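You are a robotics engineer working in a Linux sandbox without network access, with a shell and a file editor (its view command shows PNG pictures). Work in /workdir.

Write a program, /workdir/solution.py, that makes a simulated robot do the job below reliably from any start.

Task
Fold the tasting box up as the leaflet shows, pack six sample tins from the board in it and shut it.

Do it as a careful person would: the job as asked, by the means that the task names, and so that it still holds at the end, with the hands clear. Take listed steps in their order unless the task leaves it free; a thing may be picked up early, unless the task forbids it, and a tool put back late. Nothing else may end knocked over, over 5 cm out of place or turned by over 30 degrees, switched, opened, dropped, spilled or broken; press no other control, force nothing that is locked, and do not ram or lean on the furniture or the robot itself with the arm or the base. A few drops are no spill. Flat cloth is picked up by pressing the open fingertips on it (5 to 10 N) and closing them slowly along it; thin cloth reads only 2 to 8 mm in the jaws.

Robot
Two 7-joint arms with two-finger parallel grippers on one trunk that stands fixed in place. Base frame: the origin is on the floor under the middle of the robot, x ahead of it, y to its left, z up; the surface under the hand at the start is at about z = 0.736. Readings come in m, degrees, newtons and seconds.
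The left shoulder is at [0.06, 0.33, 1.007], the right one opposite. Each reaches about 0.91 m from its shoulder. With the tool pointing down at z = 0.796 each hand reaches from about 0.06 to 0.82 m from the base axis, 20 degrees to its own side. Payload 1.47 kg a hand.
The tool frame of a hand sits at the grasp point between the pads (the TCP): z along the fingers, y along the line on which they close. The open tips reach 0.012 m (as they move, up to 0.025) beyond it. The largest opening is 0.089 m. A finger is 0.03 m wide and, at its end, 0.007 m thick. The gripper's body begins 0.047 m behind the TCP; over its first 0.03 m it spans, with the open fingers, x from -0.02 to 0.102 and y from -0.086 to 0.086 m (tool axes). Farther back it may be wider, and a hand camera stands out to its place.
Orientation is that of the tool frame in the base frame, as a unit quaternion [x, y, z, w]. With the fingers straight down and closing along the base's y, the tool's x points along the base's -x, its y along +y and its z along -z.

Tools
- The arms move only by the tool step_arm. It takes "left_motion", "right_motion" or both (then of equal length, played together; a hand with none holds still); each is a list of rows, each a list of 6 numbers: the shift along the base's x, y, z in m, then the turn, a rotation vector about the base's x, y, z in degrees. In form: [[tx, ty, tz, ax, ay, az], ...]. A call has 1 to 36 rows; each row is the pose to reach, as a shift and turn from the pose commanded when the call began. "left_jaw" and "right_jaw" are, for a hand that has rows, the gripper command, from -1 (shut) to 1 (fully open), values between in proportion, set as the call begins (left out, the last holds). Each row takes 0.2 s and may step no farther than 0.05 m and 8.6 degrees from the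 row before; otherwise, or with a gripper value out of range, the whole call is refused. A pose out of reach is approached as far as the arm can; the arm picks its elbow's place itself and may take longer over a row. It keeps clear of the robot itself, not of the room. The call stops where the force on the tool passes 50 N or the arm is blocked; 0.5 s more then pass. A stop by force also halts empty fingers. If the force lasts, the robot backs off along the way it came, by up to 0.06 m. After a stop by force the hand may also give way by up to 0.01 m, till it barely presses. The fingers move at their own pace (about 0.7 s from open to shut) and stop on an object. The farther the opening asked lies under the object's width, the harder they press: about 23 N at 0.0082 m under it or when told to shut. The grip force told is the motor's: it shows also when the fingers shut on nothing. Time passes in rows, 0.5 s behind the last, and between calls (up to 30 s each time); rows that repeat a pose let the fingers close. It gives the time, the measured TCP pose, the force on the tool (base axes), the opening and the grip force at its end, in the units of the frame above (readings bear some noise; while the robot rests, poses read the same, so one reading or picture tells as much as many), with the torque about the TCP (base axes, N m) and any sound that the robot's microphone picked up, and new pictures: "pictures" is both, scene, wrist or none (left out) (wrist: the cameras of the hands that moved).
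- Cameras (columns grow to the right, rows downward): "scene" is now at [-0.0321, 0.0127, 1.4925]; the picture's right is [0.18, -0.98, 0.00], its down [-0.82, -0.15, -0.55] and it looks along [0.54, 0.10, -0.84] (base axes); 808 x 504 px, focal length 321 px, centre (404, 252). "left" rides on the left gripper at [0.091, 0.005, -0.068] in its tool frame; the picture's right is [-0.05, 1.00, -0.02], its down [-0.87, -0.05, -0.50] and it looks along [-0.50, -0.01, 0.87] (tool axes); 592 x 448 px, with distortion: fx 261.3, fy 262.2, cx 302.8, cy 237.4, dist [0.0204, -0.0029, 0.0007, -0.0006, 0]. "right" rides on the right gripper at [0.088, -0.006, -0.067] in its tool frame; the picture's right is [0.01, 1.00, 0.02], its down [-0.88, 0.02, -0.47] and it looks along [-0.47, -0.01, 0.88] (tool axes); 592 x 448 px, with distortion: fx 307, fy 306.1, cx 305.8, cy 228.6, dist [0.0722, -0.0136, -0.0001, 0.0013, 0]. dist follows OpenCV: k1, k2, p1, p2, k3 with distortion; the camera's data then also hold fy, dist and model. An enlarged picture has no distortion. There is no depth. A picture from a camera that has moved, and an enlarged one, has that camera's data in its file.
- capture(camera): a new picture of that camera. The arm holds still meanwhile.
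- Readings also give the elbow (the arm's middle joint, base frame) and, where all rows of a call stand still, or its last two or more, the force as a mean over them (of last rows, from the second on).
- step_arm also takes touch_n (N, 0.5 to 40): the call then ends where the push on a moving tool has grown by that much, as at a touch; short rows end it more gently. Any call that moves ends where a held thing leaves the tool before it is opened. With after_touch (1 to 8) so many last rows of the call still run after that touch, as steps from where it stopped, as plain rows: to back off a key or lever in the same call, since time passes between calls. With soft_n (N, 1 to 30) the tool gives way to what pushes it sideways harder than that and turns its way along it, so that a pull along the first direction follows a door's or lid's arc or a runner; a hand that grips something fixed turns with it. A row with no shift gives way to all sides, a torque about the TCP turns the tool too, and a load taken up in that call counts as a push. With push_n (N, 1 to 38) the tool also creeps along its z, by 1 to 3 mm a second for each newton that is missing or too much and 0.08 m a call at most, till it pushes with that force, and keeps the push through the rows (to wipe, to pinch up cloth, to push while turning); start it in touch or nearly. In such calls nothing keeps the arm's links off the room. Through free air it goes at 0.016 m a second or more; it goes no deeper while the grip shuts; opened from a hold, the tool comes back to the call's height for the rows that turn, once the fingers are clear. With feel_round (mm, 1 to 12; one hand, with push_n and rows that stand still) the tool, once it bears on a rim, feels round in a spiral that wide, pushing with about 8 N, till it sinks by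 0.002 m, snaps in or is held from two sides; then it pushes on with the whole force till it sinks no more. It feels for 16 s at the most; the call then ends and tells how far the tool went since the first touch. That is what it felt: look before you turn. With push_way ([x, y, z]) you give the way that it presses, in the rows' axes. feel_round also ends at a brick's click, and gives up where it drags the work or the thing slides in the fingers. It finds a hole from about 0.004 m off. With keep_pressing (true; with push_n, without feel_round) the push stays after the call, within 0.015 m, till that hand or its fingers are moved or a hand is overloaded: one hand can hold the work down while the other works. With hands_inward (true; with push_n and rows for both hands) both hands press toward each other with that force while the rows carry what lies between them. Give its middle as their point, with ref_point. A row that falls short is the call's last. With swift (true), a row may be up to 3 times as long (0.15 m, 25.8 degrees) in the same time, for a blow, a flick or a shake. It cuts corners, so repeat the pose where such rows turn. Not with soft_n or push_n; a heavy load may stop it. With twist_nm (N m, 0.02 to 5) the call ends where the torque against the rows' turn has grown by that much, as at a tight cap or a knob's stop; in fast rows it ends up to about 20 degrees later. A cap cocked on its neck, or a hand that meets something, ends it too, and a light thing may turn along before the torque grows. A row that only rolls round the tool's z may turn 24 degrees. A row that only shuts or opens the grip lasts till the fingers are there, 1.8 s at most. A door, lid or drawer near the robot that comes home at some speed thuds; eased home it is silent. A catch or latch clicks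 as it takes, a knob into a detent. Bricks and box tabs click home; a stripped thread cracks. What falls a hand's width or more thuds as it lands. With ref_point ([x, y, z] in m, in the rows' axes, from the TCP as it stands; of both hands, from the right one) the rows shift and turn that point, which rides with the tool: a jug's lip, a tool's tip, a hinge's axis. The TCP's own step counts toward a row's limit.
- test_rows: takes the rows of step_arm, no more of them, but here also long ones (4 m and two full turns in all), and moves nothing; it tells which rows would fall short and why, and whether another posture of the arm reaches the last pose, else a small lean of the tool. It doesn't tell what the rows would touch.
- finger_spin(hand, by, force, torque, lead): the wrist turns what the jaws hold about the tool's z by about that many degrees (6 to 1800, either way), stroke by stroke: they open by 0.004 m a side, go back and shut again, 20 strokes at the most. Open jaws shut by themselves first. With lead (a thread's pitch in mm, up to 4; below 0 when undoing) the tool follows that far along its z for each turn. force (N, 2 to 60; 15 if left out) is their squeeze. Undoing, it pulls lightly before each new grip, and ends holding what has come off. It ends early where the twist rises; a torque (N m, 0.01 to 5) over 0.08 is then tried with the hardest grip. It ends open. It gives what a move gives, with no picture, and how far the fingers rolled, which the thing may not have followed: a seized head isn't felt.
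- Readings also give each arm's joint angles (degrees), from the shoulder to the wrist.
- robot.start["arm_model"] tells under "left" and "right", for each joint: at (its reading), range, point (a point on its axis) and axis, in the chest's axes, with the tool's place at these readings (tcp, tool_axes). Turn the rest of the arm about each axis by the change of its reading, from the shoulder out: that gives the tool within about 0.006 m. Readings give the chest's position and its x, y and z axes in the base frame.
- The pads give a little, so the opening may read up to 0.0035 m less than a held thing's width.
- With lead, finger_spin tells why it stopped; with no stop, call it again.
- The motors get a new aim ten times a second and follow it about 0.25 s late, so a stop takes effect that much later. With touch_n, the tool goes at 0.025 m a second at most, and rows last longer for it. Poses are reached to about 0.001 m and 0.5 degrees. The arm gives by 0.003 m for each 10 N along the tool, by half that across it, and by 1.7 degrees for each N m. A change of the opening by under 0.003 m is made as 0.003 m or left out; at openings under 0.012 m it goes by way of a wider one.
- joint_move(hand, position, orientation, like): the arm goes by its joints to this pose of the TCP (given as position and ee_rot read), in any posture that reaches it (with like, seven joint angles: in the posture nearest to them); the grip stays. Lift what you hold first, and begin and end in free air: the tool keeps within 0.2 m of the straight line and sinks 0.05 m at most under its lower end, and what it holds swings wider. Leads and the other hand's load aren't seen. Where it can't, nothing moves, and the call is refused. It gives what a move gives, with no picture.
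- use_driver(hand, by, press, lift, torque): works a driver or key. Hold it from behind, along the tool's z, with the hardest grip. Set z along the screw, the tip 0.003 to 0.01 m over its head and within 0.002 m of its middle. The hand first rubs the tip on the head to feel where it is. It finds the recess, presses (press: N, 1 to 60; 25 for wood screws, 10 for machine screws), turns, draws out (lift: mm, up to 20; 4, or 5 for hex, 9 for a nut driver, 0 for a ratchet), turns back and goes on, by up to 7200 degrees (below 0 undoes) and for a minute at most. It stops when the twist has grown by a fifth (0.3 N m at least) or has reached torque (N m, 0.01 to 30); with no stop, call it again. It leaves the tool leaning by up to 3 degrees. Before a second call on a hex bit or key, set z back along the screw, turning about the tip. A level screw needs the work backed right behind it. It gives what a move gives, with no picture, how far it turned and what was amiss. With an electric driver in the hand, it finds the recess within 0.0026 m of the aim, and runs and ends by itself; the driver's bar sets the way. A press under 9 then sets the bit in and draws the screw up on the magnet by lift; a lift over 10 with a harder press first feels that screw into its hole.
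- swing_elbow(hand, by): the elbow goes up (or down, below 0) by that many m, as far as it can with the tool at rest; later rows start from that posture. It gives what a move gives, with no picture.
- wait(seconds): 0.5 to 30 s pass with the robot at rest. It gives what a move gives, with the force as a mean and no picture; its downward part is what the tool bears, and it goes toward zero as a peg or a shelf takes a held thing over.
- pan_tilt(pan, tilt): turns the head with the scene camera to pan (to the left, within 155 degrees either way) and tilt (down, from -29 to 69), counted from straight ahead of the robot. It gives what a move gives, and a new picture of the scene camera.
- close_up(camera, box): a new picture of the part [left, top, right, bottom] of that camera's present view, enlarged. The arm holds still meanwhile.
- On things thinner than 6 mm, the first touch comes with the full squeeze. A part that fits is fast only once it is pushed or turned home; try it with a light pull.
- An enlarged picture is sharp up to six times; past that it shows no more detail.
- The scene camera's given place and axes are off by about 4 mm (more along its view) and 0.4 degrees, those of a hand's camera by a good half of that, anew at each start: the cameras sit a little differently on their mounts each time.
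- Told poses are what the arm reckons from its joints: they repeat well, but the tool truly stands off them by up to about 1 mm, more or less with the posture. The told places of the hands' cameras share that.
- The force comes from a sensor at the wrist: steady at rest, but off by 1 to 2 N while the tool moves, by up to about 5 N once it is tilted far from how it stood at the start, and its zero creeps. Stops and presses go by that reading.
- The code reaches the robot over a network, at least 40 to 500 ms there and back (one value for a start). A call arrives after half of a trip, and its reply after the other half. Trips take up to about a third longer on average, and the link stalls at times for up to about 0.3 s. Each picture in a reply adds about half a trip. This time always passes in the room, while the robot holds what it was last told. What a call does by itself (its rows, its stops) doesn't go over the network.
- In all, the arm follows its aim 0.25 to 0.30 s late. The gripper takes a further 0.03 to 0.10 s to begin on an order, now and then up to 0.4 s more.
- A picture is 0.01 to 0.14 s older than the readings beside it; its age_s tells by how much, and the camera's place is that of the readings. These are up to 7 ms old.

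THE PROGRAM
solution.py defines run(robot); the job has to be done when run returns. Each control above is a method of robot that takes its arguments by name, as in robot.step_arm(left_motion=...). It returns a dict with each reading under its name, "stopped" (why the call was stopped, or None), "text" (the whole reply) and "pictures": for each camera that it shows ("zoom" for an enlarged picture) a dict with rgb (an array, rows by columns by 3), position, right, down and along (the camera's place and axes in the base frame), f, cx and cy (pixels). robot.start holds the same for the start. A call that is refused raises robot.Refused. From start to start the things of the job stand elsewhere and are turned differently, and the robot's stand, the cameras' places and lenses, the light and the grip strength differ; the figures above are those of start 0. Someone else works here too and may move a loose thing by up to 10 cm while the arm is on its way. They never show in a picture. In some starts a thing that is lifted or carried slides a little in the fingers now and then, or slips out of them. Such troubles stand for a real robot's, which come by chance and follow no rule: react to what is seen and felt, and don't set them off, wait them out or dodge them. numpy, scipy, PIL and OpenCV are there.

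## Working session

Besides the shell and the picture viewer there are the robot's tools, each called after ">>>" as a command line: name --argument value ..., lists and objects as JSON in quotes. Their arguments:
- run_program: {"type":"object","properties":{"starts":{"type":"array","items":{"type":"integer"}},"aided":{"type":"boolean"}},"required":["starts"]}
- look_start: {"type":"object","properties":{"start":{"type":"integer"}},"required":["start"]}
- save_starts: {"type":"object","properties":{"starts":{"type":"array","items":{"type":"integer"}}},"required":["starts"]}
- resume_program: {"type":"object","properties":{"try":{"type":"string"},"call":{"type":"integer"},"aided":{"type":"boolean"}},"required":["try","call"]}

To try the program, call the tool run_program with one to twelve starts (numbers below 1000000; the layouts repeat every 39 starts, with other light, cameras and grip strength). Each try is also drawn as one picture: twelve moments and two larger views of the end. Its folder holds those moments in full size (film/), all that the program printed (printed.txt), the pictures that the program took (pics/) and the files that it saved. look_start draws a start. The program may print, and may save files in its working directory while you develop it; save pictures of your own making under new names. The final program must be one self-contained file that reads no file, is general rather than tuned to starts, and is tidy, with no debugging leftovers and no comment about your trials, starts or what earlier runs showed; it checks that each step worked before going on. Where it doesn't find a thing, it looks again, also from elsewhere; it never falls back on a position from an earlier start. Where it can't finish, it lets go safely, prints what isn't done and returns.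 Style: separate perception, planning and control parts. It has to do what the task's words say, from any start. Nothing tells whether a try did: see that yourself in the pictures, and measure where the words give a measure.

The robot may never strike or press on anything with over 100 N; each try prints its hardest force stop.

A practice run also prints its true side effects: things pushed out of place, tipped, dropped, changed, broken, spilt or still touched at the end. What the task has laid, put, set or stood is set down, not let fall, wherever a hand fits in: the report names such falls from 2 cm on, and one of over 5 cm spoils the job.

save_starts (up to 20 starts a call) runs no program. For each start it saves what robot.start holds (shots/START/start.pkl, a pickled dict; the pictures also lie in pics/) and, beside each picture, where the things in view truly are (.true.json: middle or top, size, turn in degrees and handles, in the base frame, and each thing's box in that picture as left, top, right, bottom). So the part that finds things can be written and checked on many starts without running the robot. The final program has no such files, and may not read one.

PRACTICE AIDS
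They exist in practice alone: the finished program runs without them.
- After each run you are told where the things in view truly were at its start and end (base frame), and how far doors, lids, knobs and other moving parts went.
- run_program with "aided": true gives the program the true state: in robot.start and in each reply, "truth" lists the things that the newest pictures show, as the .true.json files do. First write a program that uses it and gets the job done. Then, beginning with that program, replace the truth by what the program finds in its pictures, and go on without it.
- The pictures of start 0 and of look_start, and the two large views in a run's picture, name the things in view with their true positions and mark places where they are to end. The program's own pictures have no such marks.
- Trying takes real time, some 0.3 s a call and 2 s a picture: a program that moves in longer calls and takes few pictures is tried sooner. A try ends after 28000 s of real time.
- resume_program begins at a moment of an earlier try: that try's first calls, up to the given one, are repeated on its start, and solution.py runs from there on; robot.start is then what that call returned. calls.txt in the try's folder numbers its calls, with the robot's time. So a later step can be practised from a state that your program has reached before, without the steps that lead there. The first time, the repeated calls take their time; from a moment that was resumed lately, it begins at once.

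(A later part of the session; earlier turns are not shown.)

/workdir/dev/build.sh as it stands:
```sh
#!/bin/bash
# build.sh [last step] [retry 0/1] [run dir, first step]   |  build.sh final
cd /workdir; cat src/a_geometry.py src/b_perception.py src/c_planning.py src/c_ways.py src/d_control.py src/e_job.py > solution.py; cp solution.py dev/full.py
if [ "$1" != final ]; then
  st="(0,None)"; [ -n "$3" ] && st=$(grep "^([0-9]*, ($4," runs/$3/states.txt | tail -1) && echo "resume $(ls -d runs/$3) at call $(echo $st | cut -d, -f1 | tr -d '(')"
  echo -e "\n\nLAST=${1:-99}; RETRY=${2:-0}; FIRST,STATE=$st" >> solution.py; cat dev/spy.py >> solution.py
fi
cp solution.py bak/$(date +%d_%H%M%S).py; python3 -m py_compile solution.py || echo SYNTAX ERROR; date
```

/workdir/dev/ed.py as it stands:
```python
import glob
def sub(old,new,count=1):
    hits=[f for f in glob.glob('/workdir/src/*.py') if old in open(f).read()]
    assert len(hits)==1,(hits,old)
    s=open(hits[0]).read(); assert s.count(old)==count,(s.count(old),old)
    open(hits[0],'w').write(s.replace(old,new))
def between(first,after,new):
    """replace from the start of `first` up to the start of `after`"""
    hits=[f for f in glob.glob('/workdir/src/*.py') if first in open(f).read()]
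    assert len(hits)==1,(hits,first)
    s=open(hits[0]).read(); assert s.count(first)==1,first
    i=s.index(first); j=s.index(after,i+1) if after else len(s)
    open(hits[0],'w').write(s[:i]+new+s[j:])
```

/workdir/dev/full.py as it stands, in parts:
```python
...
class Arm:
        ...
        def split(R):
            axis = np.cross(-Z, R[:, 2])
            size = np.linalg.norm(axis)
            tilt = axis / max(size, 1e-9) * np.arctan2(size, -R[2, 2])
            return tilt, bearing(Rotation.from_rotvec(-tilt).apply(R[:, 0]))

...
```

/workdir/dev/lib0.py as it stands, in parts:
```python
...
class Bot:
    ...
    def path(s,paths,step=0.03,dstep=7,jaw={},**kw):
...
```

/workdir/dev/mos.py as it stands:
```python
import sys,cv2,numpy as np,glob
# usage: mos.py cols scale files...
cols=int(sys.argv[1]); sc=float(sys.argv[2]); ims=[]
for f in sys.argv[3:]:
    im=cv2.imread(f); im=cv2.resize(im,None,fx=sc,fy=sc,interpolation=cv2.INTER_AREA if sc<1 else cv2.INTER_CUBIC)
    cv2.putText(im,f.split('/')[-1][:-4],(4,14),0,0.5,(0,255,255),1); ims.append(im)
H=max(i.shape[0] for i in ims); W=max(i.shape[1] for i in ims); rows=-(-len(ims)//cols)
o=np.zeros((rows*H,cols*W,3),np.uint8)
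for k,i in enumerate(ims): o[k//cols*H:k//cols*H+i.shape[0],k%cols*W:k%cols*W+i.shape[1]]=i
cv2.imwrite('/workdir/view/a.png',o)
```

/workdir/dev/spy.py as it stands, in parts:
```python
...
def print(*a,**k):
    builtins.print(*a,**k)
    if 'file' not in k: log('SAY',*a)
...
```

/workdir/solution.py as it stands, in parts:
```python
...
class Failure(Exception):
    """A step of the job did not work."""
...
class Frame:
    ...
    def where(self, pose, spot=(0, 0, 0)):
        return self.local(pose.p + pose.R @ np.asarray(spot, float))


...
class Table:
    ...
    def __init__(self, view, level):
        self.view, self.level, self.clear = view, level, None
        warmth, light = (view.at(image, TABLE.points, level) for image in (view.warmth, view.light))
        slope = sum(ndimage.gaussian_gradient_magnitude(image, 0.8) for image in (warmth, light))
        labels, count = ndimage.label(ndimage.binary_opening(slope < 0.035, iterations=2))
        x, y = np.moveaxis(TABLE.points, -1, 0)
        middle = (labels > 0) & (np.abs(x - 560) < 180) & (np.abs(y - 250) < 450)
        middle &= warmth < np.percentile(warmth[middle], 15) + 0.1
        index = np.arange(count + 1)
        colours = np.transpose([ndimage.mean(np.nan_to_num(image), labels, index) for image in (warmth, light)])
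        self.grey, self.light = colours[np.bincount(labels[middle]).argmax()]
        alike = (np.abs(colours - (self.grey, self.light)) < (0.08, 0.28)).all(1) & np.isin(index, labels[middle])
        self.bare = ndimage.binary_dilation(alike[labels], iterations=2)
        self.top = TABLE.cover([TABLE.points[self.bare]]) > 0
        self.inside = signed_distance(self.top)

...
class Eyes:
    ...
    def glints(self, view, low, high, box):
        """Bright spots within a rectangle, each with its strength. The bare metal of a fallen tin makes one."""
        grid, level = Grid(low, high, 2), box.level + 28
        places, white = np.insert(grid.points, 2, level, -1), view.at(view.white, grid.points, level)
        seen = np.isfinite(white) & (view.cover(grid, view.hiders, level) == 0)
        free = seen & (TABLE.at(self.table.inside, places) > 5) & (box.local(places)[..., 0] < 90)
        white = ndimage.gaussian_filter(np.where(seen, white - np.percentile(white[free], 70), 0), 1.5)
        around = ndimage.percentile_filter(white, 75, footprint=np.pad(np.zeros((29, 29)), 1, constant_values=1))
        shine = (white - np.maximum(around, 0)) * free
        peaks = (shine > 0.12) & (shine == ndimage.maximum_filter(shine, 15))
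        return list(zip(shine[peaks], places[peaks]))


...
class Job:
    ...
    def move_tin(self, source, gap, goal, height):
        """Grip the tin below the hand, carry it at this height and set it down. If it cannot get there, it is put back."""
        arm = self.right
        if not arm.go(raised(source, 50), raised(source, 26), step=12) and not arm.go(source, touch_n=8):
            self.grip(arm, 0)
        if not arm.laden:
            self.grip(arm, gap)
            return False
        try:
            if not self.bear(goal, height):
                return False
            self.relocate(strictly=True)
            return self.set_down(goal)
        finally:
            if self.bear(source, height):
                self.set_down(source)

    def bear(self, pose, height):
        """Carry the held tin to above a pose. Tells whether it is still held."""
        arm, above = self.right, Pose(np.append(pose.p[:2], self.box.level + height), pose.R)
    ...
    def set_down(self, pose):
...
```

View /workdir/view/a.png

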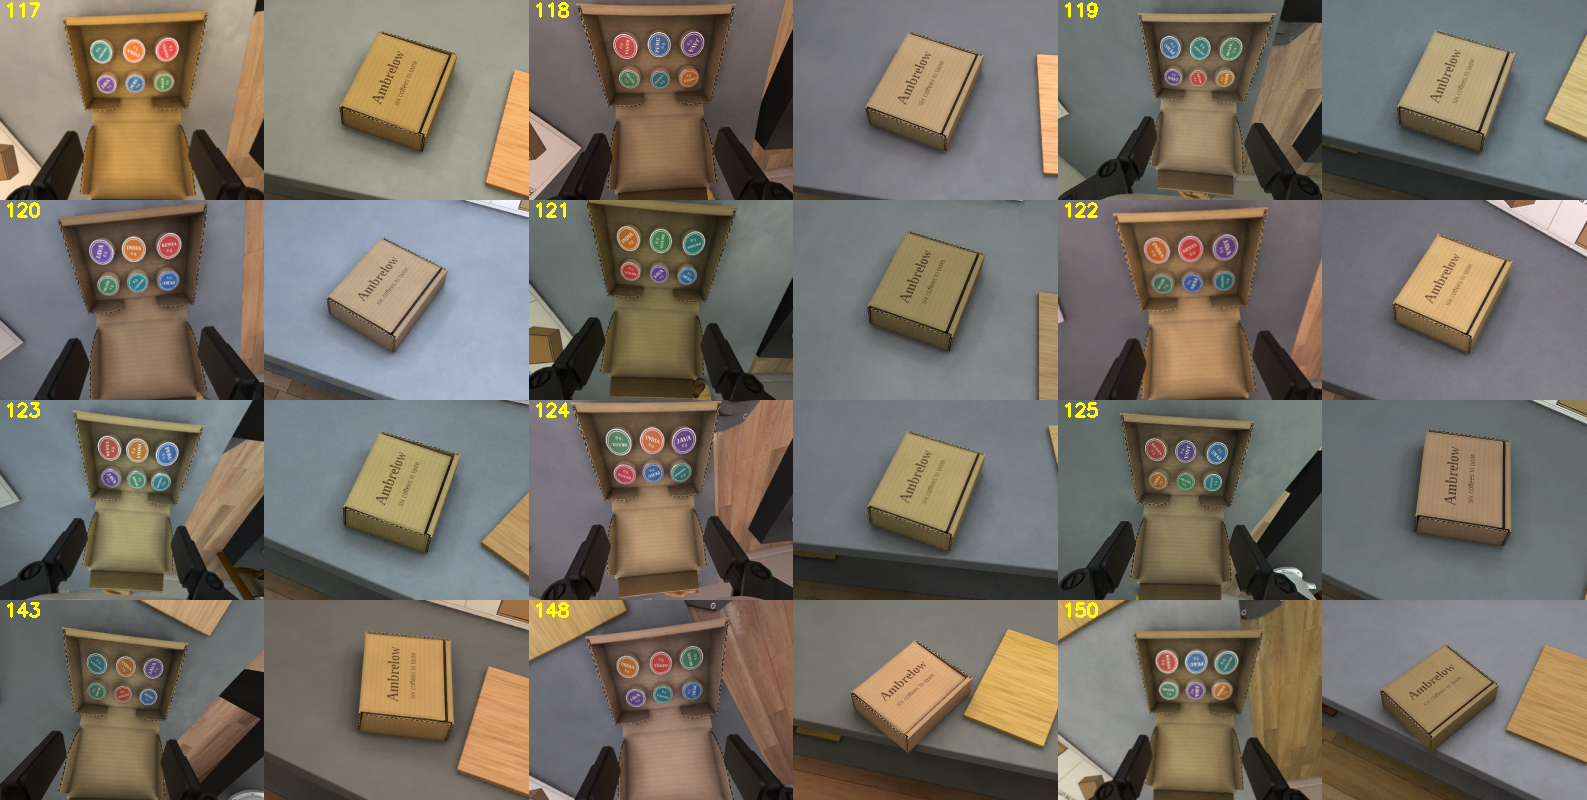

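```bash
cd /workdir && cat > dev/looks.py <<'E'
import sys,glob,json,numpy as np
# looks.py RUN..: right-camera pictures after calibration; a plain packing takes 8
for run in sys.argv[1:]:
    print(run,{d.split('start')[-1]:sum(int(f.split('/')[-1][:3])>200 for f in glob.glob(d+'/pics/*_right.png')) for d in sorted(glob.glob('/workdir/runs/%s_*'%run))})
E
python3 dev/looks.py 084 085; ls -d runs/*start18; for d in $(ls -d runs/07[5-9]*start18 runs/08*start18 2>/dev/null); do echo $d; tail -1 $d/printed.txt; done; for d in runs/082_*; do tail -1 $d/printed.txt | grep -o "top=[0-9]*"; done | xargs
```

```text
084 {'113': 8, '114': 8, '115': 8, '116': 8, '127': 8, '128': 8, '131': 8, '138': 10}
085 {'117': 8, '118': 8, '119': 10, '120': 8, '121': 8, '122': 8, '123': 10, '124': 8, '125': 8, '143': 8, '148': 8, '150': 8}
runs/074_start18
runs/075_start18
runs/076_start18
runs/077_start18
runs/078_start18
runs/079_start18
runs/080_start18
runs/081_start18
runs/075_start18
bw=0 Lbe=85 Rbe=84 Ls=88 Rs=86 lid=-0 Lfe=84 Rfe=82
runs/076_start18
bw=0 Lbe=85 Rbe=84 Ls=90 Rs=92 lid=-0 Lfe=86 Rfe=88 in=75 top=27 fw=41
runs/077_start18
bw=0 Lbe=85 Rbe=84 Ls=87 Rs=86 lid=-0 Lfe=100 Rfe=97 in=34 top=52 fw=91
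runs/078_start18
bw=0 Lbe=85 Rbe=84 Ls=87 Rs=85 lid=-0 Lfe=90 Rfe=90 in=61 top=98 fw=89
runs/079_start18
bw=0 Lbe=85 Rbe=84 Ls=87 Rs=85 lid=-0 Lfe=90 Rfe=90 in=95 top=84 fw=91
runs/080_start18
bw=12 Lbe=84 Rbe=83 Ls=90 Rs=90 lid=-0 Lfe=86 Rfe=86 in=97 top=31 fw=32
runs/081_start18
bw=0 Lbe=85 Rbe=84 Ls=90 Rs=90 lid=-0 Lfe=90 Rfe=90 in=97 top=82 fw=90 tuck=0 Lw=0
top=84 top=89 top=84 top=86 top=84 top=86 top=86 top=86
```

```bash
cd /workdir && python3 dev/mos.py 10 0.27 $(for d in runs/085_start119 runs/085_start123 runs/084_start138; do ls $d/pics/*_right.png | tail -10; done)
```

```text
(no output)
```

View /workdir/view/a.png

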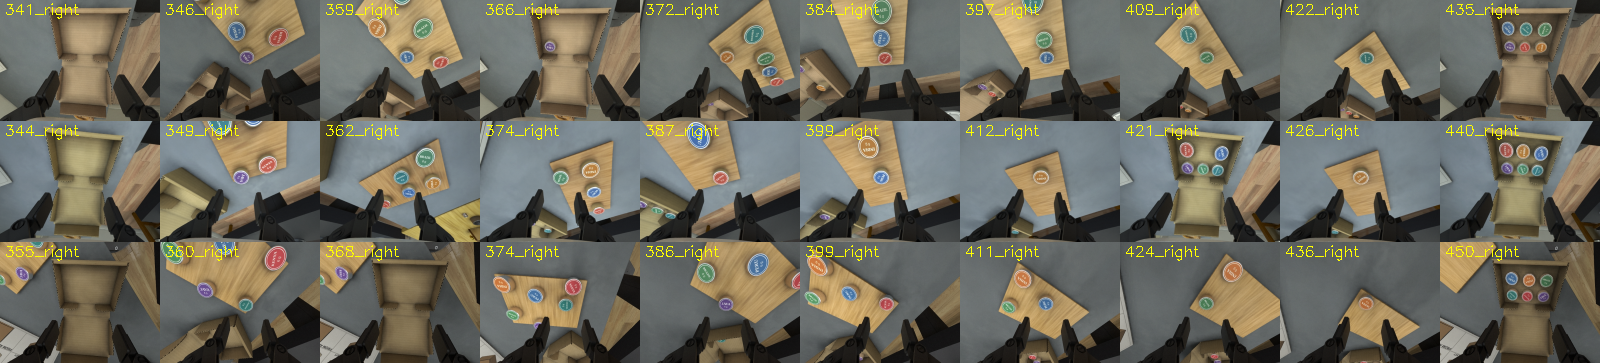

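```bash
cd /workdir && python3 - <<'E'
import sys; sys.path.insert(0,'/workdir/dev')
from ed import *
sub("""                self.set_down(source)
""","""                self.set_down(source)
            if arm.shutting and not arm.laden:
                print("a tin slipped out of the fingers; looking for it")
""")
sub("""        middle &= warmth < np.percentile""","""        if not middle.any():
            raise Failure("the table is out of sight")
        middle &= warmth < np.percentile""")
sub("""        white = ndimage.gaussian_filter(np.where(seen""","""        if not free.any():
            return []
        white = ndimage.gaussian_filter(np.where(seen""")
E
dev/build.sh final; diff solution.py bak/final_20of20.py
```

```text
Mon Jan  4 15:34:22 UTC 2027
313,314d312
<         if not middle.any():
<             raise Failure("the table is out of sight")
672,673d669
<         if not free.any():
<             return []
1700,1701d1695
<             if arm.shutting and not arm.laden:
<                 print("a tin slipped out of the fingers; looking for it")
```

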